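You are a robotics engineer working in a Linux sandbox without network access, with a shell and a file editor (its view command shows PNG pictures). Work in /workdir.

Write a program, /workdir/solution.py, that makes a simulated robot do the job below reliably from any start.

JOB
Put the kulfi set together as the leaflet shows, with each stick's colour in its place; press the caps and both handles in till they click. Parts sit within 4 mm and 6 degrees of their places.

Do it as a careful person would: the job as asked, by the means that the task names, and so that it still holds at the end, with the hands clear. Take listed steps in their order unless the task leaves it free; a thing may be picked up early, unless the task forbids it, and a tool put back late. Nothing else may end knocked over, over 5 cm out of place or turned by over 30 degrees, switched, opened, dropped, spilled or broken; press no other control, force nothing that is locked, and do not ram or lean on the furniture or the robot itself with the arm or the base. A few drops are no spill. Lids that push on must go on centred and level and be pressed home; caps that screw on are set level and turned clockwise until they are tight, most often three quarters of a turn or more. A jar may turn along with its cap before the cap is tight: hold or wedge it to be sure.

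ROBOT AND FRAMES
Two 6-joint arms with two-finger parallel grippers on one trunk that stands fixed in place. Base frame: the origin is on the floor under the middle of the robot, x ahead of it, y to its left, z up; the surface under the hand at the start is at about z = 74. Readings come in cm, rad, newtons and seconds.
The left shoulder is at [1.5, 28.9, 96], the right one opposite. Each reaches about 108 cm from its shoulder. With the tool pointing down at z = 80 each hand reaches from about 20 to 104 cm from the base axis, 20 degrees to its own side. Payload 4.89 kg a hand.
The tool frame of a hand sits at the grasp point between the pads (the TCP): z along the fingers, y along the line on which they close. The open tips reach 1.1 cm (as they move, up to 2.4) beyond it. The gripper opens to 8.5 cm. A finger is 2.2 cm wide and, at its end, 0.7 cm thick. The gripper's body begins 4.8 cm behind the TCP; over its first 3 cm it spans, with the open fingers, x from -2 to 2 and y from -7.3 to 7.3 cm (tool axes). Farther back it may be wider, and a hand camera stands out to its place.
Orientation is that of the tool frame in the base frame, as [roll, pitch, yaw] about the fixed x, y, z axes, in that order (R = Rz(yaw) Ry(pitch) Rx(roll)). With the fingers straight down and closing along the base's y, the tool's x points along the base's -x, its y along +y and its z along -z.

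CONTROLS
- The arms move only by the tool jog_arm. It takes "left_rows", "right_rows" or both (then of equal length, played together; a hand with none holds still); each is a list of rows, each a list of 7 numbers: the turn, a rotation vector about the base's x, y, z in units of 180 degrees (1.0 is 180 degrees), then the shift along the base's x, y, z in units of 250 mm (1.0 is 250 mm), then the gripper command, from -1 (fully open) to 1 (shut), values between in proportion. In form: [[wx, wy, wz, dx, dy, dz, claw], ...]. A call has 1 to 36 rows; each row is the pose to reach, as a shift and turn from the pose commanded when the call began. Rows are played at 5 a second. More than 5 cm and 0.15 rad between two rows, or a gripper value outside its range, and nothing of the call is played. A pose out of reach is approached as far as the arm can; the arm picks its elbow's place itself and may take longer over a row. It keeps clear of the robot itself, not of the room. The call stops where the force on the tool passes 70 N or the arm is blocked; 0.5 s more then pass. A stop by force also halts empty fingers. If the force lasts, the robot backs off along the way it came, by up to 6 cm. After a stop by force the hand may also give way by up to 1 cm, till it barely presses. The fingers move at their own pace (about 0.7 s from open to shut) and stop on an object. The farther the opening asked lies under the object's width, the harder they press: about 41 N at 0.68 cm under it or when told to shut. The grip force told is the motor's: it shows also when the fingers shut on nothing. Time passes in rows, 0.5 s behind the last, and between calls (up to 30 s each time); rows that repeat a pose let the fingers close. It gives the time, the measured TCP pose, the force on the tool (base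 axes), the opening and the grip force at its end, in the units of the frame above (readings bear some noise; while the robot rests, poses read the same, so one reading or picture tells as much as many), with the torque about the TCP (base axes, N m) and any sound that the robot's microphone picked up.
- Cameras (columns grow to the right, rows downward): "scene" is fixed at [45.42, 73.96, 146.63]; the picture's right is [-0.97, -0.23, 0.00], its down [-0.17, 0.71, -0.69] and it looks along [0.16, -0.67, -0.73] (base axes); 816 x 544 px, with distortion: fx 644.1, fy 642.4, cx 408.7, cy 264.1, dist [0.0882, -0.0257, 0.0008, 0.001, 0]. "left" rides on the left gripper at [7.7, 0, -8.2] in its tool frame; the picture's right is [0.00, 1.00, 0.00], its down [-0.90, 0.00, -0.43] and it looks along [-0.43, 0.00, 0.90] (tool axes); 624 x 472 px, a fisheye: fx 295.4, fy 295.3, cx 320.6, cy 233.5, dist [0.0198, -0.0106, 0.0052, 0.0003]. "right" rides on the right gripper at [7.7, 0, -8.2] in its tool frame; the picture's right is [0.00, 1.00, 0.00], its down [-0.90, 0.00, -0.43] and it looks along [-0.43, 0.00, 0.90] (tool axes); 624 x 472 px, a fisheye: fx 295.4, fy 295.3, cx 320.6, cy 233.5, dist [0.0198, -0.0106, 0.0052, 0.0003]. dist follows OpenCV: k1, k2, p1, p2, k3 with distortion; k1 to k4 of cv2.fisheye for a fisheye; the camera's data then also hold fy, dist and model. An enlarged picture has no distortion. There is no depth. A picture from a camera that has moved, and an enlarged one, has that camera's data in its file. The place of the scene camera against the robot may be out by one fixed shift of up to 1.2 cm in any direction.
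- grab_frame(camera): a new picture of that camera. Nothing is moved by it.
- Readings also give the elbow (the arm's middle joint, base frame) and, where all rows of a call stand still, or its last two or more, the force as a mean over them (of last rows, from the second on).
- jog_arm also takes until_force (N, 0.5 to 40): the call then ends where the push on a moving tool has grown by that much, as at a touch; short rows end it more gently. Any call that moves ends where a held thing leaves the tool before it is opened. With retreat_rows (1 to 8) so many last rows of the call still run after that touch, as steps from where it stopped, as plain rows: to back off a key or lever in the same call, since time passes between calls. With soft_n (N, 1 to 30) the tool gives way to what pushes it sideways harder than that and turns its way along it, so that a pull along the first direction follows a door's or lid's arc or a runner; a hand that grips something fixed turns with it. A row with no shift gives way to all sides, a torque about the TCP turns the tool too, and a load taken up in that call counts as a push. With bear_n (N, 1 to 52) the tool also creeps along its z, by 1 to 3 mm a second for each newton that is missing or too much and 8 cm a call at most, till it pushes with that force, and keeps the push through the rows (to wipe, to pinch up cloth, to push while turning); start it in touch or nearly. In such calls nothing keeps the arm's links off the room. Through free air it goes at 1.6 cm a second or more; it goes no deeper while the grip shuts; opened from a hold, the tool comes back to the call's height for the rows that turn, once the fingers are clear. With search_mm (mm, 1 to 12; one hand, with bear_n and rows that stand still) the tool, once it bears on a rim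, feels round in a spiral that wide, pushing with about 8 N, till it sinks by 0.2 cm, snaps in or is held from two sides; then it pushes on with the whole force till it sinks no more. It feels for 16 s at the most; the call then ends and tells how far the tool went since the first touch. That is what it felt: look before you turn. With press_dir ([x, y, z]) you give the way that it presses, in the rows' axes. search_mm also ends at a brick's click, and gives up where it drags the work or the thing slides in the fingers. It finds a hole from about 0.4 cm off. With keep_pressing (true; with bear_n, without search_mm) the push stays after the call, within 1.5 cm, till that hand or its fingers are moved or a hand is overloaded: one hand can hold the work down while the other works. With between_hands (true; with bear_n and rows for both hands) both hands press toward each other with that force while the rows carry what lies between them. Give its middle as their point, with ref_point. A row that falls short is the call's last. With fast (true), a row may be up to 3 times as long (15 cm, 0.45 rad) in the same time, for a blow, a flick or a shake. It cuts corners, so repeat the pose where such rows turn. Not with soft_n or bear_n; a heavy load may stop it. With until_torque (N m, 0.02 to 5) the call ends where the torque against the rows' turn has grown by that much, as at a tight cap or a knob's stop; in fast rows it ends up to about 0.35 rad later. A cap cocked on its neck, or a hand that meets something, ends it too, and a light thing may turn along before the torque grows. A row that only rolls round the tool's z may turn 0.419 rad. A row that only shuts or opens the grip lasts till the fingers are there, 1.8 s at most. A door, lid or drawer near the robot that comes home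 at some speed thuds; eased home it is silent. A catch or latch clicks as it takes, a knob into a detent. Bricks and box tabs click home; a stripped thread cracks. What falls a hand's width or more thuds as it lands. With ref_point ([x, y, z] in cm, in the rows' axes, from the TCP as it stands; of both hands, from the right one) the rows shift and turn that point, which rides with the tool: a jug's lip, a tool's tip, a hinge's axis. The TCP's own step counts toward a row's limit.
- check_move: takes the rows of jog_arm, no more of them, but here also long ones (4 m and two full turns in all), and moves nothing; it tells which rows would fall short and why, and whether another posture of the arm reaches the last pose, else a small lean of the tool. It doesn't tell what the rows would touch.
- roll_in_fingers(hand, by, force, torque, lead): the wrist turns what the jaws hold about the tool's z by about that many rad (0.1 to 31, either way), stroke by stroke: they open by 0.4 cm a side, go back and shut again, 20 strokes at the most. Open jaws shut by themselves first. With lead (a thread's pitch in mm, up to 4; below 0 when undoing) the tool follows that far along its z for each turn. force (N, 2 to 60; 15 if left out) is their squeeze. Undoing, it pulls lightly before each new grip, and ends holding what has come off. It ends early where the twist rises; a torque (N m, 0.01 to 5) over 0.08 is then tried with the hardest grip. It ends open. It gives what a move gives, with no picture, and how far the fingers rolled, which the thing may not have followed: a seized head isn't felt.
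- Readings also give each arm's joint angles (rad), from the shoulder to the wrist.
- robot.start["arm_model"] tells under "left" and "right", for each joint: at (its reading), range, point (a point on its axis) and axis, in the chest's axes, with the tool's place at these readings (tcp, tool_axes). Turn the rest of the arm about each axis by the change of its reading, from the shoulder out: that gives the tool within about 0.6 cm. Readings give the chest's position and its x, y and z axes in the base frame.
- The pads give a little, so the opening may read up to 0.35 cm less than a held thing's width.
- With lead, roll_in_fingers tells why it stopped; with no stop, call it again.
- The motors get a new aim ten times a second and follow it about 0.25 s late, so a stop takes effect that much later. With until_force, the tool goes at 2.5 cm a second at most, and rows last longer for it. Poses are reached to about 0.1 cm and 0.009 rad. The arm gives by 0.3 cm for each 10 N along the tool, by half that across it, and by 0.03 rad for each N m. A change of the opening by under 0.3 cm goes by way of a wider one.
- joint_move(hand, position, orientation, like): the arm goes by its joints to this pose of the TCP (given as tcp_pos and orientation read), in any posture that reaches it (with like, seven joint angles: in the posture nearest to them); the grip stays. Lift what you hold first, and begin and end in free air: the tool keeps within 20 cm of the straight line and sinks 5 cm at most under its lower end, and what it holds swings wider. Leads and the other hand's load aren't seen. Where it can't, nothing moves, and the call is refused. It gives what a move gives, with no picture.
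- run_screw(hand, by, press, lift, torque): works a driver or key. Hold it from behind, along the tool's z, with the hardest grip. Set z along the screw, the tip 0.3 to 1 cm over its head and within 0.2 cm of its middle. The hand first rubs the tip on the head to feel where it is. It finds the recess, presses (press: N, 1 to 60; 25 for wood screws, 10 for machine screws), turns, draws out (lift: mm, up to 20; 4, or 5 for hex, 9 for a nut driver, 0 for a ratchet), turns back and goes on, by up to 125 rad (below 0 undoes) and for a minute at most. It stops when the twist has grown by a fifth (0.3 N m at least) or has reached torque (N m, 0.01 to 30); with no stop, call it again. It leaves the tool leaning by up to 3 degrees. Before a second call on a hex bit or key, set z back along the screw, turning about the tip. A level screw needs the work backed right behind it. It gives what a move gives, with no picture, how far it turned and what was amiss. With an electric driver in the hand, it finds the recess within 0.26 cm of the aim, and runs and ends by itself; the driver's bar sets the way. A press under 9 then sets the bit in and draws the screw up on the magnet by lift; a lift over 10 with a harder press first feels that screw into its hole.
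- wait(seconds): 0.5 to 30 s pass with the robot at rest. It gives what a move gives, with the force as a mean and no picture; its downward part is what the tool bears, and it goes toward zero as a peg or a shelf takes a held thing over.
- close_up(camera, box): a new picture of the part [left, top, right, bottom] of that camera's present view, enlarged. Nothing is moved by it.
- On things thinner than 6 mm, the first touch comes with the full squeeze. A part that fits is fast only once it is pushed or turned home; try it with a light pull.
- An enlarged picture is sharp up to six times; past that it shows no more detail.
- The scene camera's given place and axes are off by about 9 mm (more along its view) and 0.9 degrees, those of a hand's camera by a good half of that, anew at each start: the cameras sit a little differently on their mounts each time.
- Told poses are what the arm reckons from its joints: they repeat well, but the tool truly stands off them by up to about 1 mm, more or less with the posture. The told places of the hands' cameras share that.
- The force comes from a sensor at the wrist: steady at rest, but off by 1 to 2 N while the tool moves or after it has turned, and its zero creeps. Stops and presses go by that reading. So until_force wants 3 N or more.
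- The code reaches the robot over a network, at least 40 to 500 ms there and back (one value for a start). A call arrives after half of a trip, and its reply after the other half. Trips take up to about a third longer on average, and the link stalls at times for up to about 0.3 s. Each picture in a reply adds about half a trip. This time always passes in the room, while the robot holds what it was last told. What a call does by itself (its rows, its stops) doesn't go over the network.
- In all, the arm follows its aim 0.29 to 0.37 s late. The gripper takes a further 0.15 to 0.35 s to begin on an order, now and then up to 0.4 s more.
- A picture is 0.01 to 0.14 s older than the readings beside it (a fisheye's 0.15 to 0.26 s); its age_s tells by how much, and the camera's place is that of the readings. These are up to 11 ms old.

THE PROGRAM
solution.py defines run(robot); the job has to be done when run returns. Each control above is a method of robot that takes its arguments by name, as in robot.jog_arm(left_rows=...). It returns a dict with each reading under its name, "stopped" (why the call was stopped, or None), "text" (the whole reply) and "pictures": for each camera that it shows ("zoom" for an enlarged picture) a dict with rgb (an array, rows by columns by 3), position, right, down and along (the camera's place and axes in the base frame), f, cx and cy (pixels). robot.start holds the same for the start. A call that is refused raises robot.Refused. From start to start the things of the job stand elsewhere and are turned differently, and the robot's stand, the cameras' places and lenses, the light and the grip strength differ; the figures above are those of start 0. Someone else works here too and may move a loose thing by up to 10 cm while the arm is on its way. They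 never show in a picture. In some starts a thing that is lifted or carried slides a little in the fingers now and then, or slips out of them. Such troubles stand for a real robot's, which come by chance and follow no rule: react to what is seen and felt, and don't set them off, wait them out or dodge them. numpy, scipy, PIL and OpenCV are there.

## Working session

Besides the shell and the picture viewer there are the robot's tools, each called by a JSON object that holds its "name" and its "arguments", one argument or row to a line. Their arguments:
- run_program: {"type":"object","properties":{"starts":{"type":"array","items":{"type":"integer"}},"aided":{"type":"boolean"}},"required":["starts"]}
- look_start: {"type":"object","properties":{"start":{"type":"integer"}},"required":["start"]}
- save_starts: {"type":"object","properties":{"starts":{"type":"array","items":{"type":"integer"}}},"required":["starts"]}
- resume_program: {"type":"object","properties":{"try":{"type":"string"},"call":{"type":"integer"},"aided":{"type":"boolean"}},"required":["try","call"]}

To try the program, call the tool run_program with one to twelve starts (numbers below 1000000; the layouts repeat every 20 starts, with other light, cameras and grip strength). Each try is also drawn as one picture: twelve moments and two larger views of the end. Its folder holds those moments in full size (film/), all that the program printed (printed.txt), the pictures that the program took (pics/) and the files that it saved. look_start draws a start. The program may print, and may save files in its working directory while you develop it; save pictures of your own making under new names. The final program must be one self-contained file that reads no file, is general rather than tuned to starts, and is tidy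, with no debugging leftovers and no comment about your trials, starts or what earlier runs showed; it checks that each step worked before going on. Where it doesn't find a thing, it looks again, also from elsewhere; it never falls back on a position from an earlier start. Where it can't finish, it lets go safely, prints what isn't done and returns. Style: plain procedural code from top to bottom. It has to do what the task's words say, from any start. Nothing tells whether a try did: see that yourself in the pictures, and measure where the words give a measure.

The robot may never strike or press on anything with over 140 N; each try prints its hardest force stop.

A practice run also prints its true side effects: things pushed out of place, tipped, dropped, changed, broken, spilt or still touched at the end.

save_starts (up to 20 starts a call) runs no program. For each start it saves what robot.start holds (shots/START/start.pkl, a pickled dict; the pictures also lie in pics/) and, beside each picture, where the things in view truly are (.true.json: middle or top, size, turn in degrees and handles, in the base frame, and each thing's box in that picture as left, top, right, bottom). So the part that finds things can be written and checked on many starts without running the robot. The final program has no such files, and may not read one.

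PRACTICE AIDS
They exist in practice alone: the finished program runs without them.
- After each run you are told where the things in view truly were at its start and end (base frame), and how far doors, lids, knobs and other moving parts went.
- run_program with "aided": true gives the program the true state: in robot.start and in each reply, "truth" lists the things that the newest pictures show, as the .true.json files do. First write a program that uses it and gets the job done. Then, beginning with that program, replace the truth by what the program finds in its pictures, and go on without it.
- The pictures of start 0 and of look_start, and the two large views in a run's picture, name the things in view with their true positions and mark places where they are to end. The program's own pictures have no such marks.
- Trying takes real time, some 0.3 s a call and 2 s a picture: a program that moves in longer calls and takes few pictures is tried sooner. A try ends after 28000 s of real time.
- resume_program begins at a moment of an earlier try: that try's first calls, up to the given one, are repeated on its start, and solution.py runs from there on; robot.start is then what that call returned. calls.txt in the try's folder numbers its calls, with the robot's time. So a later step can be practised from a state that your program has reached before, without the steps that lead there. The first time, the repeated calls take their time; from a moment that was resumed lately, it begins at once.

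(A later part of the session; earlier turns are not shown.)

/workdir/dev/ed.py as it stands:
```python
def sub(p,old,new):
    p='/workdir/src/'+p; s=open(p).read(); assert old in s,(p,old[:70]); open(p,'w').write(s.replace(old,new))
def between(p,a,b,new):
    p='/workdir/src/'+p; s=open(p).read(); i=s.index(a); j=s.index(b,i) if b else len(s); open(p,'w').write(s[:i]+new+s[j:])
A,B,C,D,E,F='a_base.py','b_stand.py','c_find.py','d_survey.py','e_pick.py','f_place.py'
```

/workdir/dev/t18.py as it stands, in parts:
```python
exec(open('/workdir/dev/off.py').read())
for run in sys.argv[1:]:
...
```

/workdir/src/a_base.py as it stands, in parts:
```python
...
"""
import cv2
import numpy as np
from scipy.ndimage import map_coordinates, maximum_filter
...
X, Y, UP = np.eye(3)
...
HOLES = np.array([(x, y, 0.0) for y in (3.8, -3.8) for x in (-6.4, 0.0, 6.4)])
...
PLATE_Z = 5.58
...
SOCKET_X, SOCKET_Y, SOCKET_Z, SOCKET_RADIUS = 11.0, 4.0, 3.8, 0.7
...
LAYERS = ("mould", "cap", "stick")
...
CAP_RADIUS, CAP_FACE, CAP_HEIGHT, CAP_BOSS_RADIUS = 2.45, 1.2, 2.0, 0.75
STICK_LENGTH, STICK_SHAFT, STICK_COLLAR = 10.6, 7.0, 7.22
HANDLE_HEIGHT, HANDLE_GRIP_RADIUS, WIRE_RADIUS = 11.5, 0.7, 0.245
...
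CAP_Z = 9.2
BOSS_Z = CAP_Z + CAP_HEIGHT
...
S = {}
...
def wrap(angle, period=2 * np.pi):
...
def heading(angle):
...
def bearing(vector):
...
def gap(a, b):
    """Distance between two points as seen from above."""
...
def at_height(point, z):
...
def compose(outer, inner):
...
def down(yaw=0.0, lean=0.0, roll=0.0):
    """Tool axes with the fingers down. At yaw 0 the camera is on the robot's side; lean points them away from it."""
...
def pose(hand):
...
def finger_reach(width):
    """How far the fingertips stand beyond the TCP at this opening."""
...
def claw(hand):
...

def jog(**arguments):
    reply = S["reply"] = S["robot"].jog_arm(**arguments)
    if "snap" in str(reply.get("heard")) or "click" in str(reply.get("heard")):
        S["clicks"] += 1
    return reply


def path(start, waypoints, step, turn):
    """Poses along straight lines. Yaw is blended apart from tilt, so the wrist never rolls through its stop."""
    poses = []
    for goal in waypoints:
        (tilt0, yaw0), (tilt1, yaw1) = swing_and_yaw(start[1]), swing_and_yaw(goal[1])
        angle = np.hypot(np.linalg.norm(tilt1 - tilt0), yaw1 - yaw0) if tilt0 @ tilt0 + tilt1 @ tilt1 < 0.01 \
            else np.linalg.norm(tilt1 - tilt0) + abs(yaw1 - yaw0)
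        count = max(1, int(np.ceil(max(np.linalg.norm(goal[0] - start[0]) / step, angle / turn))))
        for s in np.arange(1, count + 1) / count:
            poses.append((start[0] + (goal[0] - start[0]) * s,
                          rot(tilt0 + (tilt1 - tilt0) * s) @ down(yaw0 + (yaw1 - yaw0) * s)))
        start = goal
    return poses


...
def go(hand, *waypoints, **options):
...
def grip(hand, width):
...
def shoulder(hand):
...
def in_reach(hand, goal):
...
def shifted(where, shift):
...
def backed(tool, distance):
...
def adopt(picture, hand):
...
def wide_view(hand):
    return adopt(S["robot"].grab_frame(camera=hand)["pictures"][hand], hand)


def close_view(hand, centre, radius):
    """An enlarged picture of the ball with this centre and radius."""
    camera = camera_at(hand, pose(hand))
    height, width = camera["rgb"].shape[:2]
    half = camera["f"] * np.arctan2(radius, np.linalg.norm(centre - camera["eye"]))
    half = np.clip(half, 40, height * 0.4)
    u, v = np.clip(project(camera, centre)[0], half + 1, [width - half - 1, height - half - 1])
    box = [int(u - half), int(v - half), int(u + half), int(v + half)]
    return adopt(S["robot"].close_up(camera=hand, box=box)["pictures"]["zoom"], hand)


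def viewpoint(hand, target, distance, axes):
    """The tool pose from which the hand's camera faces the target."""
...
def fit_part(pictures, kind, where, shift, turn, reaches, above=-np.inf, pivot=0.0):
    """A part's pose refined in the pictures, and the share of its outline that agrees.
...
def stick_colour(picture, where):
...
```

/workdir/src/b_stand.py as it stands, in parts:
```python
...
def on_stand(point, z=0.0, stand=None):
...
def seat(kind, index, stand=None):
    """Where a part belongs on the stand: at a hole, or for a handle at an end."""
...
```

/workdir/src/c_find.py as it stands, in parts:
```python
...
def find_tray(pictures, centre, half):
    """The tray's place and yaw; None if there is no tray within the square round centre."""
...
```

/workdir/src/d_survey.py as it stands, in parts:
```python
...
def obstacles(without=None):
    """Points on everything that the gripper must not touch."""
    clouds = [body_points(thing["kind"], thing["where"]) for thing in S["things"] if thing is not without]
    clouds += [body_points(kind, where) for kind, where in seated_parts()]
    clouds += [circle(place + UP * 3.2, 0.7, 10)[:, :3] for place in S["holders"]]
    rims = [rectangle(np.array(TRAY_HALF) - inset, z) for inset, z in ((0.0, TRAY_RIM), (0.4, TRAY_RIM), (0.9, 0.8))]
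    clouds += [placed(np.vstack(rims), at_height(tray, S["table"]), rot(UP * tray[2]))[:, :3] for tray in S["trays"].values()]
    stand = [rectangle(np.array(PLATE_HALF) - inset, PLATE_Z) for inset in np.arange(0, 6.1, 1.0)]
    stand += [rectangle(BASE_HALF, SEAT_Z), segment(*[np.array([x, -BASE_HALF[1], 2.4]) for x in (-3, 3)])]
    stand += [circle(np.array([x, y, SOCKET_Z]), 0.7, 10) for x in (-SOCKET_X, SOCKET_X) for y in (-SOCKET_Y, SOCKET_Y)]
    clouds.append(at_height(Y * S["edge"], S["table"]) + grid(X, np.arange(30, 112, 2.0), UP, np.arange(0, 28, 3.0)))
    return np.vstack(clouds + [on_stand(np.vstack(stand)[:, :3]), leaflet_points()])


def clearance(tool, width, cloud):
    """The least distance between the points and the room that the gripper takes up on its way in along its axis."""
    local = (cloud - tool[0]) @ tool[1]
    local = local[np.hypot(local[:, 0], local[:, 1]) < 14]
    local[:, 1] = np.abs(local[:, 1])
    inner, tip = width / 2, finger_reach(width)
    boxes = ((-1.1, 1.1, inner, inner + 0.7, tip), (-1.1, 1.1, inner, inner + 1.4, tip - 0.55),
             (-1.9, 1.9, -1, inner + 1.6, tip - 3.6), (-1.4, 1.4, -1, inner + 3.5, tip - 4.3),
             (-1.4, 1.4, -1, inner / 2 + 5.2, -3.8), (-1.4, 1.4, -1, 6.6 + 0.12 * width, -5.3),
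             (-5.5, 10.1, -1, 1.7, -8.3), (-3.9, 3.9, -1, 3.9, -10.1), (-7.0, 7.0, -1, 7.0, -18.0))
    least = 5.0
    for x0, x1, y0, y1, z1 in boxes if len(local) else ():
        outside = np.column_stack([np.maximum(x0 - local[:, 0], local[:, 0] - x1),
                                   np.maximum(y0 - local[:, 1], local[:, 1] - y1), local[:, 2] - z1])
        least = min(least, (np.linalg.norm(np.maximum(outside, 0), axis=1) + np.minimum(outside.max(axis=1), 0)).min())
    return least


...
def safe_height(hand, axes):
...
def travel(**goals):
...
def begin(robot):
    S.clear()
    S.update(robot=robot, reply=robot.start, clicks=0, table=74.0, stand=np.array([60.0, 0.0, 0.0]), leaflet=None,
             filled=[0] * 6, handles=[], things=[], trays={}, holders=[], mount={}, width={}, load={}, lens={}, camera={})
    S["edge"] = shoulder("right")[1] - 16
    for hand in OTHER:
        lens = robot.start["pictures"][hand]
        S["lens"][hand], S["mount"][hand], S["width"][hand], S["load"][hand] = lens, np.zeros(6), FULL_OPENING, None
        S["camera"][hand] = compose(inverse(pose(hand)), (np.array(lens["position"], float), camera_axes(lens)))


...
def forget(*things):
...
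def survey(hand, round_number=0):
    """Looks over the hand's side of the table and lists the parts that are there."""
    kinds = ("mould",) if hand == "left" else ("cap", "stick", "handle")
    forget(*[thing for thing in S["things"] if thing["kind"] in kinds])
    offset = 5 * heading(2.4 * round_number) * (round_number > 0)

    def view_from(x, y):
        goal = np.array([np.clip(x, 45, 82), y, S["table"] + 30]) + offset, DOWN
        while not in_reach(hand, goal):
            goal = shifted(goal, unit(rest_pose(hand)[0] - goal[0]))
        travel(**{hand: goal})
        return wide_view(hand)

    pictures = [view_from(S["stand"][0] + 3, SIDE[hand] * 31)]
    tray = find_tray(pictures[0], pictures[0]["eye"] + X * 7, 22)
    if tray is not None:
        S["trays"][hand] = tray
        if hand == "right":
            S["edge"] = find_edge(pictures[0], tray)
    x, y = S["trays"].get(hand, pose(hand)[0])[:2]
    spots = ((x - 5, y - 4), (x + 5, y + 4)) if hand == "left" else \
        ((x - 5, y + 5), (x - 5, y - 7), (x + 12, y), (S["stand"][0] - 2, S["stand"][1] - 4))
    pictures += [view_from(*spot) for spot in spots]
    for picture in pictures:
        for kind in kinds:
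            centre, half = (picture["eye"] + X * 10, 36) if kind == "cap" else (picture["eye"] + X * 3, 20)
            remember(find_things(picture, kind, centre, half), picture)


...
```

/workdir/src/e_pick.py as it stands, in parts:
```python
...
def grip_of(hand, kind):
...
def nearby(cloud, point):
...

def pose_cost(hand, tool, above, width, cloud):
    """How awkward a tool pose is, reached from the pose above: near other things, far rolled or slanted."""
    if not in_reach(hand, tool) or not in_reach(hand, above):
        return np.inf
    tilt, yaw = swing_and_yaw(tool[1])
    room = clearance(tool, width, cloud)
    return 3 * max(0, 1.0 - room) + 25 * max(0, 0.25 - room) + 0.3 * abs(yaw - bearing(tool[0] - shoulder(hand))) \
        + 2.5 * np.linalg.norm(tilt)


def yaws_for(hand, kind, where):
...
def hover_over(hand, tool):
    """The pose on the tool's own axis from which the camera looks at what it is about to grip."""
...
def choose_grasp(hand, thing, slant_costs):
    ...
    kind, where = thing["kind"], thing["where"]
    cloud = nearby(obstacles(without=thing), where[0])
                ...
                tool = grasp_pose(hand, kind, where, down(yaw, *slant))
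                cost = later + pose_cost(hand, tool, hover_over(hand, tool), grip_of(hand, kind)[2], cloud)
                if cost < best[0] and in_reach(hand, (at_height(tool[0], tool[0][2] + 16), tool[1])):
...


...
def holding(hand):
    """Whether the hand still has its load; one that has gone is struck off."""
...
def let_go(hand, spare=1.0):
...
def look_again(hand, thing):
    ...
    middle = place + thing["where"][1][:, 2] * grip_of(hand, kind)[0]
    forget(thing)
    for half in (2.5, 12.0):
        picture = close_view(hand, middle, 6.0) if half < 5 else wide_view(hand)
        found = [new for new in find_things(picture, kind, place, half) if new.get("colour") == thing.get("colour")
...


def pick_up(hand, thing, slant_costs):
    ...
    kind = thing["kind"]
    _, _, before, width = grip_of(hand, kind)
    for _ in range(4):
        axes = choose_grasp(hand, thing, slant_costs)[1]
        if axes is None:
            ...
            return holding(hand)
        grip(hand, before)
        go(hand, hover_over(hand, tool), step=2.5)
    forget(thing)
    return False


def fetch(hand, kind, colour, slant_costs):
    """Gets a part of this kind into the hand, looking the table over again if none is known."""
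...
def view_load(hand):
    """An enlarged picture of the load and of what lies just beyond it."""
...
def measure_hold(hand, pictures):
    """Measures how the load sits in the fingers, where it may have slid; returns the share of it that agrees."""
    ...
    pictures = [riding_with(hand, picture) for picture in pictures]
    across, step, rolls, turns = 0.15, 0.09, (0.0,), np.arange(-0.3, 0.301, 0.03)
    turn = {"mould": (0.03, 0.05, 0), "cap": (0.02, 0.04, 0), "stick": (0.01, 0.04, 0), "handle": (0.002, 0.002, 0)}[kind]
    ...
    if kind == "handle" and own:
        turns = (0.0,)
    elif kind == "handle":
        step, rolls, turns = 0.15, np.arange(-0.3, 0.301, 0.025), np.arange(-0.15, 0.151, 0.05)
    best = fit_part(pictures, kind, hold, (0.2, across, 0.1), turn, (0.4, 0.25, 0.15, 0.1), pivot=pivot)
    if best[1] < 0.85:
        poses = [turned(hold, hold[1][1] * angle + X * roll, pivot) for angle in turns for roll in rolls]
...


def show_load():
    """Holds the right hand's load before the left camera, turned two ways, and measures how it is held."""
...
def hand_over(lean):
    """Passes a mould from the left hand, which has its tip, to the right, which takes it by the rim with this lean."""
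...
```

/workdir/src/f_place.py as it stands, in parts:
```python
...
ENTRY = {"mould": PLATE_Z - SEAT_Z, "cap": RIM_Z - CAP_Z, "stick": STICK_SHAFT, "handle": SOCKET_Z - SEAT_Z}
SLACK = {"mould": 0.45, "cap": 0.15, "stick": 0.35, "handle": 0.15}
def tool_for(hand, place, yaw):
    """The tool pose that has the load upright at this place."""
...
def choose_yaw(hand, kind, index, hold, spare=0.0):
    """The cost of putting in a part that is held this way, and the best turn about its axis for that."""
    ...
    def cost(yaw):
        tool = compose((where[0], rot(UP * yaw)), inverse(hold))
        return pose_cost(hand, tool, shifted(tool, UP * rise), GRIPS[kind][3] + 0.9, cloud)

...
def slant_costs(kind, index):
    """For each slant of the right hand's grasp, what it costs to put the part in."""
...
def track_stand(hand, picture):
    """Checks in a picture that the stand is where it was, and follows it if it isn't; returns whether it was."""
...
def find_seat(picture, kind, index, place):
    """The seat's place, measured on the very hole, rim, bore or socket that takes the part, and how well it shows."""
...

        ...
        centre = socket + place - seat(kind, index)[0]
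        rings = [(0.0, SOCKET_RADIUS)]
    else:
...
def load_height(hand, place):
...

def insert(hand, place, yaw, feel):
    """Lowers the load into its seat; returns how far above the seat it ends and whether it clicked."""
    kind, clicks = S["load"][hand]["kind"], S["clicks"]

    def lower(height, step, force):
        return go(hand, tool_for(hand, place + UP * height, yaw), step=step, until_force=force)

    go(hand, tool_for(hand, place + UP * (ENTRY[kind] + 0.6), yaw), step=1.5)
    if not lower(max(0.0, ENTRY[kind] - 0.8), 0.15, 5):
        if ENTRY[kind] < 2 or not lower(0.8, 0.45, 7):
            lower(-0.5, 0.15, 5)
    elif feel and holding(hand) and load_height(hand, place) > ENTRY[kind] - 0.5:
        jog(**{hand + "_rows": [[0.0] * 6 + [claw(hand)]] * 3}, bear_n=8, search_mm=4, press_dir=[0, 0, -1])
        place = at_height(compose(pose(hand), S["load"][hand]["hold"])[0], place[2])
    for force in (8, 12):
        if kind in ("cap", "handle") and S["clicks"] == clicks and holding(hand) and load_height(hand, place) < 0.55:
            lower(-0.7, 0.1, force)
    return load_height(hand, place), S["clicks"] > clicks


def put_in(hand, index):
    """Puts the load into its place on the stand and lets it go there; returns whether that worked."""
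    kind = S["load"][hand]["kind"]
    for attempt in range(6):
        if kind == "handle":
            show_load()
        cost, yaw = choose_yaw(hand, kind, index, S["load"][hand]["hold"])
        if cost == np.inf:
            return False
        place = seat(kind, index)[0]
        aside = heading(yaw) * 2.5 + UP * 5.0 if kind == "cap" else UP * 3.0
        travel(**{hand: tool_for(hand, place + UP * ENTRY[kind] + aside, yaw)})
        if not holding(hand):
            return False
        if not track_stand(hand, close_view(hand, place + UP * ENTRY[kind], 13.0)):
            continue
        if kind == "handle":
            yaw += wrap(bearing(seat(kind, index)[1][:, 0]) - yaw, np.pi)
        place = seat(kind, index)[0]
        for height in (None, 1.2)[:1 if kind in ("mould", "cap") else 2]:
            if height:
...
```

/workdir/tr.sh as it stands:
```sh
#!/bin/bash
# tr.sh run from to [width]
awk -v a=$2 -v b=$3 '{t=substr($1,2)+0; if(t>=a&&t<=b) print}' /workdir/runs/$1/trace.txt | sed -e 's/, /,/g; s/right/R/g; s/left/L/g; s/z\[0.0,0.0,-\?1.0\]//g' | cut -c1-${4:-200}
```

```bash
cd /workdir && for r in 012_start0 012_start2 012_start4 012_start9 012_start17; do echo == $r; ./tr.sh $r 60 400 230 | grep -v -E "look_again|survey|find_tray|fit_mount|find_plan" | tail -32; done
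```

```text
== 012_start0
[100 #49] track_stand (R <pic 22>) -> True [58.94,2.79,-1.54]
[100 #50] measure_hold (R (<pic 23>)) -> 0.84 {handle ([0.16,-0.46,12.32] z[-0.004,0.024,-1.0]) 1.37}
[100 #50] find_seat (<pic 23> handle 0 [58.55,13.78,74.74]) -> ([58.51,13.61,74.74] 0.65) 
[104 #52] measure_hold (R (<pic 24>)) -> 0.89 {handle ([0.08,-0.41,12.39] z[-0.004,0.025,-1.0]) 1.37}
[104 #52] find_seat (<pic 24> handle 0 [58.51,13.61,74.74]) -> ([58.56,13.63,74.74] 0.68) 
[114 #56] JOG R [58.59,13.8,87.19] F [-0.8,0.6,0.8] o 1.37 ['heard: snap']
[114 #56] insert (R [58.56,13.63,74.74] 0.03 False) -> (0.05 True) 
[115 #57] JOG R [58.61,13.69,87.19] F [-0.6,0.2,-0.1] o 2.3 ['heard: pop']
[118 #58] put_in (R 0) -> True 
[118 #59] check_seated (R handle 0) -> (0.88 [0.053,-0.038,-0.133] [-0.001,0.001,1.0]) 
[118 #59] fit_next (handle 0) -> True 
[131 #64] take (R handle ([51.39,-32.16,74.34] ) 1.37) -> True {handle ([-0.03,-0.08,12.51] z[0.003,0.007,-1.0]) 1.37}
[133 #65] pick_up (R {handle ([51.36,-32.26,74.34] ) 0.54} {0.16 0.53 0.53 0.91 0.91 1.28 1.29 0.53 0.69 0.69 1.00 0.99 1.35 1.33 0.91 1.00 0.99 1.22 1.20 1.52 1.48 1.29 1.35 1.33 1.52 1.48 1.66}) -> True 
[147 #70] measure_hold (R (<pic 27> <pic 28>)) -> 0.85 {handle ([-0.14,-0.39,12.3] z[0.005,0.034,-0.999]) 1.37}
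[150 #72] track_stand (R <pic 29>) -> True [58.76,2.69,-1.53]
[150 #73] measure_hold (R (<pic 30>)) -> 0.84 {handle ([-0.18,-0.57,12.69] z[0.005,0.036,-0.999]) 1.37}
[150 #73] find_seat (<pic 30> handle 1 [59.18,-8.3,74.74]) -> ([59.18,-8.4,74.74] 0.54) 
[154 #75] measure_hold (R (<pic 31>)) -> 0.89 {handle ([-0.18,-0.59,12.65] z[0.006,0.036,-0.999]) 1.37}
[154 #75] find_seat (<pic 31> handle 1 [59.18,-8.4,74.74]) -> ([59.18,-8.42,74.74] 0.61) 
[159 #77] JOG R [59.08,-8.27,90.13] F [1.2,0.2,0.0] o 1.37 []
[159 #77] insert (R [59.18,-8.42,74.74] 0.04 False) -> (2.73 False) 
[175 #83] measure_hold (R (<pic 32> <pic 33>)) -> 0.90 {handle ([-0.13,-0.44,12.28] z[0.003,0.038,-0.999]) 1.37}
[184 #85] track_stand (R <pic 34>) -> True [58.81,2.7,-1.54]
[184 #86] measure_hold (R (<pic 35>)) -> 0.80 {handle ([0.08,-0.6,12.35] z[0.004,0.038,-0.999]) 1.37}
[184 #86] find_seat (<pic 35> handle 1 [59.19,-8.29,74.74]) -> ([59.17,-8.41,74.74] 0.59) 
[188 #88] measure_hold (R (<pic 36>)) -> 0.88 {handle ([-0.12,-0.59,12.65] z[0.004,0.039,-0.999]) 1.37}
[188 #88] find_seat (<pic 36> handle 1 [59.17,-8.41,74.74]) -> ([59.19,-8.44,74.74] 0.50) 
[198 #92] JOG R [59.14,-8.29,87.27] F [0.6,0.5,1.3] o 1.37 ['heard: snap']
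[198 #92] insert (R [59.19,-8.44,74.74] 0.03 True) -> (-0.14 True) 
[202 #94] put_in (R 1) -> True 
[202 #95] check_seated (R handle 1) -> (0.87 [0.038,0.079,-0.053] [-0.0,0.004,1.0]) 
[202 #95] fit_next (handle 1) -> True 
== 012_start2
[66 #41] take (R handle ([51.46,-37.45,74.36] ) 1.37) -> True {handle ([0.04,-0.02,12.53] z[0.0,0.002,-1.0]) 1.36}
[67 #42] pick_up (R {handle ([51.41,-37.46,74.36] ) 0.67} {0.26 1.05 0.64 1.43 1.01 1.80 1.39 0.64 0.79 0.80 1.52 1.11 1.87 1.46 1.02 1.10 1.11 1.75 1.33 2.04 1.62 1.39 1.44 1.46 1.58 1.62 1.77}) -> True 
[80 #47] measure_hold (R (<pic 20> <pic 21>)) -> 0.86 {handle ([0.04,-0.62,12.31] z[-0.007,0.054,-0.999]) 1.36}
[82 #49] track_stand (R <pic 22>) -> True [64.94,6.54,3.05]
[82 #50] measure_hold (R (<pic 23>)) -> 0.76 {handle ([-0.02,-0.45,12.42] z[-0.007,0.054,-0.999]) 1.36}
[82 #50] find_seat (<pic 23> handle 0 [75.89,5.54,74.76]) -> ([75.75,5.5,74.76] 0.52) 
[85 #52] measure_hold (R (<pic 24>)) -> 0.82 {handle ([-0.09,-0.42,12.5] z[-0.007,0.054,-0.998]) 1.36}
[85 #52] find_seat (<pic 24> handle 0 [75.75,5.5,74.76]) -> ([75.74,5.47,74.76] 0.61) 
[93 #56] JOG R [76.04,5.29,87.3] F [1.4,0.4,0.7] o 1.36 ['heard: snap']
[93 #56] insert (R [75.74,5.47,74.76] 1.48 False) -> (0.04 True) 
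[97 #58] put_in (R 0) -> True 
[97 #59] check_seated (R handle 0) -> (0.86 [-0.023,-0.02,-0.069] [0.008,0.0,1.0]) 
[97 #59] fit_next (handle 0) -> True 
[108 #64] take (R handle ([51.45,-31.92,74.36] ) 1.37) -> True {handle ([0.08,-0.02,12.46] z[-0.007,0.002,-1.0]) 1.36}
[110 #65] pick_up (R {handle ([51.46,-31.95,74.36] ) 0.61} {0.20 0.58 0.58 0.95 0.95 1.33 1.33 0.58 0.73 0.74 1.03 1.05 1.38 1.39 0.95 1.03 1.05 1.24 1.27 1.52 1.56 1.33 1.38 1.40 1.52 1.56 1.71}) -> True 
[122 #70] measure_hold (R (<pic 27> <pic 28>)) -> 0.87 {handle ([0.06,-0.71,12.26] z[-0.011,0.062,-0.998]) 1.36}
[132 #72] track_stand (R <pic 29>) -> True [64.85,6.32,3.05]
[132 #73] measure_hold (R (<pic 30>)) -> 0.83 {handle ([0.0,-0.56,12.38] z[-0.01,0.063,-0.998]) 1.36}
[132 #73] find_seat (<pic 30> handle 1 [53.9,7.36,74.76]) -> ([53.77,7.28,74.76] 0.56) 
[134 #75] measure_hold (R (<pic 31>)) -> 0.85 {handle ([-0.04,-0.56,12.46] z[-0.01,0.063,-0.998]) 1.36}
[134 #75] find_seat (<pic 31> handle 1 [53.77,7.28,74.76]) -> ([53.79,7.31,74.76] 0.54) 
[142 #79] JOG R [53.98,7.1,87.26] F [0.4,-0.2,0.4] o 1.36 ['heard: snap']
[142 #79] insert (R [53.79,7.31,74.76] 1.48 False) -> (0.03 True) 
[146 #81] put_in (R 1) -> True 
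[146 #82] check_seated (R handle 1) -> (0.85 [-0.037,0.027,-0.074] [0.004,0.001,1.0]) 
[146 #82] fit_next (handle 1) -> True 
== 012_start4
[137 #66] measure_hold (R (<pic 29>)) -> 0.81 {handle ([-0.09,-1.55,12.34] z[0.002,0.121,-0.993]) 1.37}
[137 #66] find_seat (<pic 29> handle 0 [58.83,4.64,74.82]) -> ([58.8,4.67,74.82] 0.45) 
[142 #68] JOG R [58.74,4.63,90.08] F [-0.8,0.4,-0.5] o 1.37 []
[146 #69] JOG R [58.65,4.73,87.22] F [0.8,0.4,0.3] o 1.37 ['the R tool went since the first touch: [-0.05,0.08,-2.81]','heard: snap','stopped in row 3 (R hand): it sank and bears again,or is held from two sides; the commanded pose
[146 #69] insert (R [58.8,4.67,74.82] 2.10 True) -> (-0.03 True) 
[150 #71] put_in (R 0) -> True 
[150 #72] check_seated (R handle 0) -> (0.83 [-0.093,0.04,-0.018] [0.003,0.003,1.0]) 
[150 #72] fit_next (handle 0) -> True 
[163 #77] take (R handle ([46.79,-36.92,74.42] ) 1.37) -> True {handle ([-0.0,0.02,12.53] z[-0.002,-0.002,-1.0]) 1.37}
[165 #78] pick_up (R {handle ([46.66,-37.0,74.42] ) 0.57} {0.39 0.76 0.76 1.14 1.13 1.51 1.51 0.76 0.91 0.92 1.22 1.23 1.56 1.58 1.14 1.22 1.23 1.43 1.45 1.70 1.74 1.51 1.56 1.58 1.71 1.75 1.89}) -> True 
[178 #83] measure_hold (R (<pic 32> <pic 33>)) -> 0.71 {handle ([0.13,-0.5,12.45] z[-0.01,0.043,-0.999]) 1.37}
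[189 #85] track_stand (R <pic 34>) -> True [49.2,-0.87,-2.61]
[189 #86] measure_hold (R (<pic 35>)) -> 0.87 {handle ([0.07,-0.68,12.52] z[-0.01,0.045,-0.999]) 1.37}
[189 #86] find_seat (<pic 35> handle 1 [39.69,-6.4,74.82]) -> ([39.6,-6.51,74.82] 0.53) 
[192 #88] measure_hold (R (<pic 36>)) -> 0.87 {handle ([0.06,-0.68,12.55] z[-0.01,0.046,-0.999]) 1.37}
[192 #88] find_seat (<pic 36> handle 1 [39.6,-6.51,74.82]) -> ([39.64,-6.52,74.82] 0.70) 
[201 #92] JOG R [39.55,-6.6,87.47] F [-0.3,0.1,-0.5] o 1.37 []
[202 #93] JOG R [39.59,-6.65,87.47] F [-0.2,0.1,0.5] o 1.37 []
[204 #94] JOG R [39.58,-6.62,87.34] F [0.3,0.0,0.2] o 1.37 []
[204 #94] insert (R [39.64,-6.52,74.82] 2.10 False) -> (-0.04 False) 
[220 #100] measure_hold (R (<pic 37> <pic 38>)) -> 0.75 {handle ([0.18,-0.46,12.44] z[-0.015,0.04,-0.999]) 1.37}
[232 #103] track_stand (R <pic 39>) -> True [49.14,-1.0,-2.61]
[232 #104] measure_hold (R (<pic 40>)) -> 0.90 {handle ([0.11,-0.63,12.5] z[-0.015,0.041,-0.999]) 1.37}
[232 #104] find_seat (<pic 40> handle 1 [39.67,-6.6,74.82]) -> ([39.58,-6.73,74.82] 0.56) 
[235 #106] measure_hold (R (<pic 41>)) -> 0.86 {handle ([0.1,-0.65,12.53] z[-0.015,0.042,-0.999]) 1.37}
[235 #106] find_seat (<pic 41> handle 1 [39.58,-6.73,74.82]) -> ([39.64,-6.73,74.82] 0.68) 
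[239 #108] JOG R [39.6,-6.85,90.17] F [0.3,0.1,-1.3] o 1.37 []
[243 #109] JOG R [39.59,-6.73,87.39] F [0.2,-0.3,0.6] o 1.37 ['the R tool went since the first touch: [0.01,0.09,-0.08]','heard: snap','stopped in row 3 (R hand): it sank and bears again,or is held from two sides; the commanded po
[243 #109] insert (R [39.64,-6.73,74.82] 2.10 True) -> (0.03 True) 
[247 #111] put_in (R 1) -> True 
[247 #112] check_seated (R handle 1) -> (0.85 [-0.056,-0.026,-0.062] [0.004,-0.002,1.0]) 
[247 #112] fit_next (handle 1) -> True 
== 012_start9
[133 #63] measure_hold (R (<pic 28>)) -> 0.86 {handle ([1.3,2.81,12.27] z[-0.14,-0.236,-0.962]) 1.32}
[133 #63] find_seat (<pic 28> handle 0 [85.52,6.96,74.75]) -> ([85.65,7.04,74.75] 0.37) 
[136 #65] measure_hold (R (<pic 29>)) -> 0.86 {handle ([1.31,2.79,12.26] z[-0.14,-0.235,-0.962]) 1.32}
[136 #65] find_seat (<pic 29> handle 0 [85.65,7.04,74.75]) -> ([85.65,6.96,74.75] 0.55) 
[140 #67] JOG R [85.49,6.44,90.24] F [0.1,0.1,0.4] o 1.32 []
[145 #68] JOG R [85.37,6.66,87.24] F [-1.4,1.6,1.4] o 1.32 ['the R tool went since the first touch: [-0.14,0.21,-2.99]','heard: snap','stopped in row 3 (R hand): it sank and bears again,or is held from two sides; the commanded pos
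[145 #68] insert (R [85.65,6.96,74.75] 1.58 True) -> (-0.14 True) 
[149 #70] put_in (R 0) -> True 
[149 #71] check_seated (R handle 0) -> (0.91 [0.004,0.082,-0.124] [-0.005,-0.004,1.0]) 
[149 #71] fit_next (handle 0) -> True 
[162 #76] take (R handle ([61.56,-37.37,74.35] ) 1.37) -> True {handle ([-0.03,0.02,12.52] z[0.004,-0.002,-1.0]) 1.36}
[164 #77] pick_up (R {handle ([61.54,-37.43,74.35] ) 0.58} {0.26 0.64 0.64 1.02 1.01 1.80 1.39 0.64 0.79 0.80 1.10 1.11 1.44 1.46 1.02 1.10 1.11 1.31 1.33 1.58 1.62 1.39 1.44 1.46 1.58 1.62 1.77}) -> True 
[177 #82] measure_hold (R (<pic 32> <pic 33>)) -> 0.88 {handle ([-0.02,-0.65,12.26] z[0.006,0.056,-0.998]) 1.36}
[191 #84] track_stand (R <pic 34>) -> True [74.41,6.74,-3.13]
[191 #85] measure_hold (R (<pic 35>)) -> 0.89 {handle ([-0.34,-0.53,12.72] z[0.005,0.054,-0.999]) 1.36}
[191 #85] find_seat (<pic 35> handle 1 [63.41,6.65,74.75]) -> ([63.32,6.65,74.75] 0.46) 
[193 #87] measure_hold (R (<pic 36>)) -> 0.88 {handle ([-0.33,-0.61,12.69] z[0.006,0.056,-0.998]) 1.36}
[193 #87] find_seat (<pic 36> handle 1 [63.32,6.65,74.75]) -> ([63.37,6.6,74.75] 0.65) 
[198 #89] JOG R [63.52,6.37,90.11] F [0.4,1.8,-0.2] o 1.36 []
[198 #89] insert (R [63.37,6.6,74.75] 1.58 False) -> (2.65 False) 
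[213 #95] measure_hold (R (<pic 37> <pic 38>)) -> 0.88 {handle ([-0.07,-0.76,12.27] z[0.009,0.066,-0.998]) 1.36}
[226 #97] track_stand (R <pic 39>) -> True [74.47,6.77,-3.13]
[226 #98] measure_hold (R (<pic 40>)) -> 0.89 {handle ([-0.37,-0.71,12.65] z[0.009,0.066,-0.998]) 1.36}
[226 #98] find_seat (<pic 40> handle 1 [63.47,6.67,74.75]) -> ([63.32,6.61,74.75] 0.60) 
[229 #100] measure_hold (R (<pic 41>)) -> 0.88 {handle ([-0.38,-0.7,12.64] z[0.01,0.067,-0.998]) 1.36}
[229 #100] find_seat (<pic 41> handle 1 [63.32,6.61,74.75]) -> ([63.35,6.59,74.75] 0.73) 
[234 #102] JOG R [63.52,6.44,90.06] F [0.4,0.8,-0.7] o 1.36 []
[239 #103] JOG R [63.62,6.52,87.31] F [0.6,-0.1,0.0] o 1.36 ['the R tool went since the first touch: [0.03,0.1,-2.77]','heard: snap','stopped in row 3 (R hand): it sank and bears again,or is held from two sides; the commanded pose
[239 #103] insert (R [63.35,6.59,74.75] 1.58 True) -> (-0.10 True) 
[243 #105] put_in (R 1) -> True 
[243 #106] check_seated (R handle 1) -> (0.79 [0.01,0.039,-0.113] [0.001,-0.0,1.0]) 
[243 #106] fit_next (handle 1) -> True 
== 012_start17
[81 #49] track_stand (R <pic 22>) -> True [77.17,-0.95,-1.64]
[81 #50] measure_hold (R (<pic 23>)) -> 0.93 {handle ([1.83,-2.25,12.08] z[-0.151,0.209,-0.966]) 1.32}
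[81 #50] find_seat (<pic 23> handle 0 [77.89,10.03,74.69]) -> ([77.99,9.88,74.69] 0.44) 
[82 #52] measure_hold (R (<pic 24>)) -> 0.92 {handle ([1.8,-2.23,12.09] z[-0.151,0.21,-0.966]) 1.32}
[82 #52] find_seat (<pic 24> handle 0 [77.99,9.88,74.69]) -> ([77.9,9.85,74.69] 0.62) 
[86 #54] JOG R [77.81,9.51,89.9] F [-0.2,-0.3,-0.9] o 1.32 []
[86 #54] insert (R [77.9,9.85,74.69] -0.07 False) -> (2.79 False) 
[100 #60] measure_hold (R (<pic 25> <pic 26>)) -> 0.89 {handle ([1.77,-2.38,11.97] z[-0.154,0.207,-0.966]) 1.32}
[103 #62] track_stand (R <pic 27>) -> True [77.22,-0.97,-1.63]
[103 #63] measure_hold (R (<pic 28>)) -> 0.89 {handle ([1.81,-2.21,12.07] z[-0.154,0.208,-0.966]) 1.32}
[103 #63] find_seat (<pic 28> handle 0 [77.92,10.01,74.69]) -> ([77.98,9.87,74.69] 0.54) 
[105 #65] measure_hold (R (<pic 29>)) -> 0.91 {handle ([1.81,-2.21,12.12] z[-0.154,0.208,-0.966]) 1.32}
[105 #65] find_seat (<pic 29> handle 0 [77.98,9.87,74.69]) -> ([77.97,9.89,74.69] 0.59) 
[109 #67] JOG R [77.8,9.57,89.88] F [-0.9,1.1,-1.0] o 1.32 []
[112 #68] JOG R [77.79,9.65,87.2] F [-0.4,0.1,0.6] o 1.32 ['the R tool went since the first touch: [-0.03,0.09,-0.08]','heard: snap','stopped in row 3 (R hand): it sank and bears again,or is held from two sides; the commanded pose
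[112 #68] insert (R [77.97,9.89,74.69] -0.06 True) -> (0.06 True) 
[115 #70] put_in (R 0) -> True 
[115 #71] check_seated (R handle 0) -> (0.92 [-0.067,0.015,0.126] [0.008,0.002,1.0]) 
[115 #71] fit_next (handle 0) -> True 
[126 #76] take (R handle ([66.13,-46.93,74.29] ) 1.37) -> True {handle ([0.09,0.02,12.54] z[-0.0,-0.002,-1.0]) 1.36}
[128 #77] pick_up (R {handle ([66.02,-46.95,74.29] ) 0.59} {0.14 0.51 0.52 0.89 0.89 1.26 1.27 0.52 0.67 0.67 0.98 0.97 1.33 1.31 0.89 0.98 0.97 1.21 1.18 1.50 1.46 1.27 1.33 1.31 1.50 1.46 1.64}) -> True 
[140 #82] measure_hold (R (<pic 32> <pic 33>)) -> 0.90 {handle ([0.11,-0.55,12.41] z[-0.002,0.048,-0.999]) 1.36}
[143 #84] track_stand (R <pic 34>) -> True [77.28,-0.99,-1.64]
[143 #85] measure_hold (R (<pic 35>)) -> 0.89 {handle ([0.12,-0.36,12.49] z[-0.002,0.048,-0.999]) 1.36}
[143 #85] find_seat (<pic 35> handle 1 [76.56,-11.97,74.69]) -> ([76.48,-11.95,74.69] 0.45) 
[144 #87] measure_hold (R (<pic 36>)) -> 0.80 {handle ([0.09,-0.35,12.5] z[-0.002,0.048,-0.999]) 1.36}
[144 #87] find_seat (<pic 36> handle 1 [76.48,-11.95,74.69]) -> ([76.5,-11.95,74.69] 0.45) 
[153 #91] JOG R [76.63,-12.18,87.23] F [1.6,0.3,0.8] o 1.36 ['heard: snap']
[153 #91] insert (R [76.5,-11.95,74.69] -0.06 False) -> (0.04 True) 
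[156 #93] put_in (R 1) -> True 
[156 #94] check_seated (R handle 1) -> (0.78 [0.012,0.01,0.026] [0.0,-0.004,1.0]) 
[156 #94] fit_next (handle 1) -> True 
```

```bash
cd /workdir && cp -r src src_bak1 && cat > /tmp/e1.py <<'EOF'
import sys; sys.path.insert(0,'/workdir/dev')
from ed import *
# sounds
sub(A,'import cv2\nimport numpy','import re\n\nimport cv2\nimport numpy')
between(A,'def jog(**arguments):','def path(','''def listen(reply):
    """Notes the sounds of a reply: a part snaps as it latches and pops as it comes loose."""
    S["sounds"] += re.findall("snap|click|pop", str(reply.get("heard")))
    return reply


def jog(**arguments):
    S["reply"] = listen(S["robot"].jog_arm(**arguments))
    return S["reply"]


''')
sub(A,'adopt(S["robot"].grab_frame(camera=hand)["pictures"][hand], hand)','adopt(listen(S["robot"].grab_frame(camera=hand))["pictures"][hand], hand)')
sub(A,'adopt(S["robot"].close_up(camera=hand, box=box)["pictures"]["zoom"], hand)','adopt(listen(S["robot"].close_up(camera=hand, box=box))["pictures"]["zoom"], hand)')
sub(D,'clicks=0, table','sounds=[], table')
sub(D,'holders=[], mount={}, width={}, load={}, lens={}, camera={})','holders=[], bumps=[], loose=False,\n             mount={}, width={}, load={}, lens={}, camera={})')
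# trays
sub(D,'tray = find_tray(pictures[0], pictures[0]["eye"] + X * 7, 22)','tray = find_tray(pictures, pictures[0]["eye"] + X * 7, 22)')
sub(D,'''    pictures += [view_from(*spot) for spot in spots]
''','''    pictures += [view_from(*spot) for spot in spots]
    tray = None if tray is None else find_tray(pictures[:4], tray, 2.0)
    if tray is not None:
        S["trays"][hand] = tray
''')
# clearance
sub(D,'''    return np.vstack(clouds + [on_stand(''','''    return np.vstack(clouds + S["bumps"] + [on_stand(''')
between(D,'def clearance(','    least = 5.0','''def clearance(tool, widths, cloud):
    """The least distance between the points and the room that the gripper takes up on its way in along its axis,
    with the fingers moving between the two widths."""
    local = (cloud - tool[0]) @ tool[1]
    local = local[np.hypot(local[:, 0], local[:, 1]) < 14]
    local[:, 1] = np.abs(local[:, 1])
    shut, inner, tip = min(widths) / 2, max(widths) / 2, finger_reach(min(widths))
    boxes = ((-1.1, 1.1, shut, inner + 0.7, tip), (-1.1, 1.1, shut, inner + 1.4, tip - 0.55),
             (-1.9, 1.9, -1, inner + 1.6, tip - 3.6), (-1.4, 1.4, -1, inner + 3.5, tip - 4.3),
             (-1.4, 1.4, -1, inner / 2 + 5.2, -3.8), (-1.4, 1.4, -1, 6.6 + 0.24 * inner, -5.3),
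             (-5.5, 10.1, -1, 1.7, -8.3), (-3.9, 3.9, -1, 3.9, -10.1), (-7.0, 7.0, -1, 7.0, -18.0))
''')
sub(E,'def pose_cost(hand, tool, above, width, cloud):','def pose_cost(hand, tool, above, widths, cloud):')
sub(E,'room = clearance(tool, width, cloud)','room = clearance(tool, widths, cloud)')
sub(E,'hover_over(hand, tool), grip_of(hand, kind)[2], cloud)','hover_over(hand, tool), grip_of(hand, kind)[2:], cloud)')
sub(F,'GRIPS[kind][3] + 0.9, cloud)','GRIPS[kind][3] + np.array([0.0, 0.9]), cloud)')
sub(E,'''        grip(hand, before)
        go(hand, hover_over(hand, tool), step=2.5)
    forget(thing)
''','''        if blocked:
            tips = [(0.0, side * (before / 2 + 0.4), finger_reach(before)) for side in (-1, 1)]
            S["bumps"].append(pose(hand)[0] + np.array(tips) @ pose(hand)[1].T)
        grip(hand, before)
        go(hand, hover_over(hand, tool), step=2.5)
    forget(thing)
''')
sub(E,'''    _, _, before, width = grip_of(hand, kind)
    for _ in range(4):''','''    _, _, before, width = grip_of(hand, kind)
    S["bumps"] = []
    for _ in range(4):''')
sub(E,'''            forget(thing)
            go(hand, shifted(tool, UP * 4.5), step=1.5)''','''            forget(thing)
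            S["bumps"] = []
            go(hand, shifted(tool, UP * 4.5), step=1.5)''')
# handle hold
sub(E,'''    across, step, rolls, turns = 0.15, 0.09, (0.0,), np.arange(-0.3, 0.301, 0.03)''','''    along, across, enough, step, rolls, turns = 0.2, 0.15, 0.85, 0.09, (0.0,), np.arange(-0.3, 0.301, 0.03)''')
sub(E,'''        turns = (0.0,)
''','''        along, enough, turns = 0.03, 0.65, (0.0,)
''')
sub(E,'(0.2, across, 0.1), turn, (0.4, 0.25','(along, across, 0.1), turn, (0.4, 0.25')
sub(E,'if best[1] < 0.85:','if best[1] < enough:')
sub(F,'rings = [(0.0, SOCKET_RADIUS)]','rings = [(0.0, SOCKET_RADIUS), (0.0, 0.42)]')

between(F,'def insert(',None,'''def insert(hand, place, yaw, feel):
    """Lowers the load into its seat; returns how far above the seat it ends."""
    kind, heard = S["load"][hand]["kind"], len(S["sounds"])

    def lower(height, step, force):
        return go(hand, tool_for(hand, place + UP * height, yaw), step=step, until_force=force)

    go(hand, tool_for(hand, place + UP * (ENTRY[kind] + 0.6), yaw), step=1.5)
    if not lower(max(0.0, ENTRY[kind] - 0.8), 0.15, 5):
        if ENTRY[kind] < 2 or not lower(0.8, 0.45, 7):
            lower(-0.9, 0.15, 5)
    elif feel and holding(hand) and load_height(hand, place) > ENTRY[kind] - 0.6:
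        jog(**{hand + "_rows": [[0.0] * 6 + [claw(hand)]] * 3}, bear_n=8, search_mm=4, press_dir=[0, 0, -1])
        place = at_height(compose(pose(hand), S["load"][hand]["hold"])[0], place[2])
    for force in (8, 12):
        if kind in LATCHING and not latched(heard) and holding(hand) and abs(load_height(hand, place)) < 0.6:
            lower(-0.9, 0.1, force)
    return load_height(hand, place) if holding(hand) else np.inf


def put_in(hand, index):
    """Puts the load into its place on the stand and lets it go there."""
    kind = S["load"][hand]["kind"]
    for attempt in range(6):
        if kind == "handle":
            show_load()
        if not holding(hand):
            return
        cost, yaw = choose_yaw(hand, kind, index, S["load"][hand]["hold"])
        if cost == np.inf:
            return
        place = seat(kind, index)[0]
        aside = heading(yaw) * 2.5 + UP * 5.0 if kind == "cap" else UP * 3.0
        travel(**{hand: tool_for(hand, place + UP * ENTRY[kind] + aside, yaw)})
        if not holding(hand) or not track_stand(hand, close_view(hand, place + UP * ENTRY[kind], 13.0)):
            continue
        if kind == "handle":
            yaw += wrap(bearing(seat(kind, index)[1][:, 0]) - yaw, np.pi)
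        place = seat(kind, index)[0]
        for height in (None, 1.2)[:1 if kind in ("mould", "cap") else 2]:
            if height:
                go(hand, tool_for(hand, place + UP * (ENTRY[kind] + height), yaw), step=1.5)
            picture = view_load(hand)
            measure_hold(hand, [picture])
            place, _ = find_seat(picture, kind, index, place)
        heard = len(S["sounds"])
        height = insert(hand, place, yaw, attempt > 0 or kind == "handle")
        if height == np.inf or latched(heard) or -0.65 < height < SLACK[kind]:
            let_go(hand, 0.9)
            go(hand, backed(pose(hand), 8.0), step=2.5)
            return
        go(hand, shifted(pose(hand), UP * (ENTRY[kind] + 1.5 - height)), step=1.0)


def view_from_above(hand, target, yaw):
    """Takes the hand's camera to where it sees the target from above, from about this side."""
    poses = [viewpoint(hand, target, 22, down(yaw * turn, lean)) for turn in (1.0, 0.5, 0.0) for lean in (0.0, 0.2, 0.4, 0.6)]
    poses = [(at_height(place, max(place[2], safe_height(hand, axes))), axes) for place, axes in poses]
    travel(**{hand: next((goal for goal in poses if in_reach(hand, goal)), poses[-1])})


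def shows_seated(picture, kind, index):
    """Whether the picture shows the part upright in its place."""
    where = seat(kind, index)
    above = S["table"] + {"mould": PLATE_Z + 0.3, "cap": CAP_Z - 0.3, "stick": BOSS_Z, "handle": SOCKET_Z + 0.3}[kind]
    seen, share = fit_part([picture], kind, where, (0.3, 0.3, 0.2), (0.02, 0.02, 0), (0.4, 0.25, 0.15, 0.1), above, TOP[kind])
    offset = seen[0] - where[0] + (seen[1][:, 2] - UP) * TOP[kind]
    return share > 0.45 and np.linalg.norm(offset) < 0.5 and (kind != "stick" or stick_colour(picture, seen) == S["plan"][index])


def is_seated(hand, kind, index):
    """Looks whether the part is in its place: from where the hand is if that is near, then from two sides."""
    for yaw in (None, -0.6, 0.6):
        target = seat(kind, index)[0] + UP * TOP[kind]
        if yaw is None and gap(pose(hand)[0], target) > 8:
            continue
        if yaw is not None:
            view_from_above(hand, target, yaw)
            if not track_stand(hand, close_view(hand, target, 13.0)):
                view_from_above(hand, seat(kind, index)[0] + UP * TOP[kind], yaw)
        if shows_seated(close_view(hand, seat(kind, index)[0] + UP * TOP[kind], 6.0), kind, index):
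            return True
    return False


def press_home(hand, kind, index, forces):
    """Presses on the top of a part in the set with the shut fingertips, harder each time; returns whether it clicked."""
    where, heard = seat(kind, index), len(S["sounds"])
    top = where[0] + UP * {"cap": CAP_HEIGHT, "stick": STICK_LENGTH, "handle": HANDLE_HEIGHT + HANDLE_GRIP_RADIUS}[kind]
    cloud = nearby(obstacles(), top)
    cloud = cloud[cloud[:, 2] > top[2] + 0.2]
    tools = [(top - down(yaw, lean) @ [np.sign(-lean), 0.0, finger_reach(0.0)], down(yaw, lean))
             for lean in (0.0, 0.15, 0.3, 0.45, 0.6) for yaw in yaws_for(hand, "cap", where)[::2]]
    tool = min(tools, key=lambda tool: pose_cost(hand, tool, shifted(tool, UP * 6), (0.0, 0.0), cloud))
    S["width"][hand] = 0.0
    travel(**{hand: shifted(tool, UP * 6)})
    grip(hand, 0.0)
    go(hand, shifted(tool, UP * 1.5), step=1.5)
    for force in forces:
        if not latched(heard):
            go(hand, shifted(tool, UP * -1.2), step=0.15, until_force=force)
            go(hand, shifted(pose(hand), UP * 1.2), step=0.6)
    go(hand, shifted(tool, UP * 7), step=2.5)
    return latched(heard)


def get_part(kind, index):
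    """Gets the part for this place into the right hand; returns False if there is none to be had."""
    costs = slant_costs(kind, index)
    if kind != "mould":
        return fetch("right", kind, S["plan"][index] if kind == "stick" else None, costs)
    for _ in range(3):
        if not holding("left") and not fetch("left", kind, None, {(lean, 0.0): 0.0 for lean in (0.0, 0.15, 0.3)}):
            return False
        if hand_over(min(costs, key=costs.get)[0]):
            return True
    return False


def fit_next(kind, index):
    """Brings one part to its place on the stand, clicked in if it latches; returns whether it is there."""
    tried = False
    for _ in range(6):
        heard = len(S["sounds"])
        try:
            if tried and not holding("right") and is_seated("right", kind, index):
                return kind not in LATCHING or latched(tried - 1) or press_home("right", kind, index, (8, 15, 25))
            if not holding("right") and not get_part(kind, index):
                return False
            tried = heard + 1
            put_in("right", index)
        except RuntimeError:
            recover()
    return False


def assemble():
    """Does the leaflet's steps in their order. Returns what is not done, or None."""
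    for kind in LAYERS:
        for index in sorted(range(len(HOLES)), key=lambda k: -gap(seat(kind, k)[0], shoulder("right"))):
            if not fit_next(kind, index):
                return f"the {kind} of hole {index + 1} and all later steps"
            S["filled"][index] += 1
    for end in (0, 1):
        if not fit_next("handle", end):
            return f"{2 - end} of the handles"
        S["handles"].append(end)
    return None
''')
EOF
python /tmp/e1.py && sed -n 1,12p src/f_place.py
```

```text
# ---------------------------------------------------------------- putting parts in their places

# How far above its seat a part first meets the set, and by how much it may end above the seat.
ENTRY = {"mould": PLATE_Z - SEAT_Z, "cap": RIM_Z - CAP_Z, "stick": STICK_SHAFT, "handle": SOCKET_Z - SEAT_Z}
SLACK = {"mould": 0.45, "cap": 0.15, "stick": 0.35, "handle": 0.15}


def tool_for(hand, place, yaw):
    """The tool pose that has the load upright at this place."""
    return compose((place, rot(UP * yaw)), inverse(S["load"][hand]["hold"]))
```

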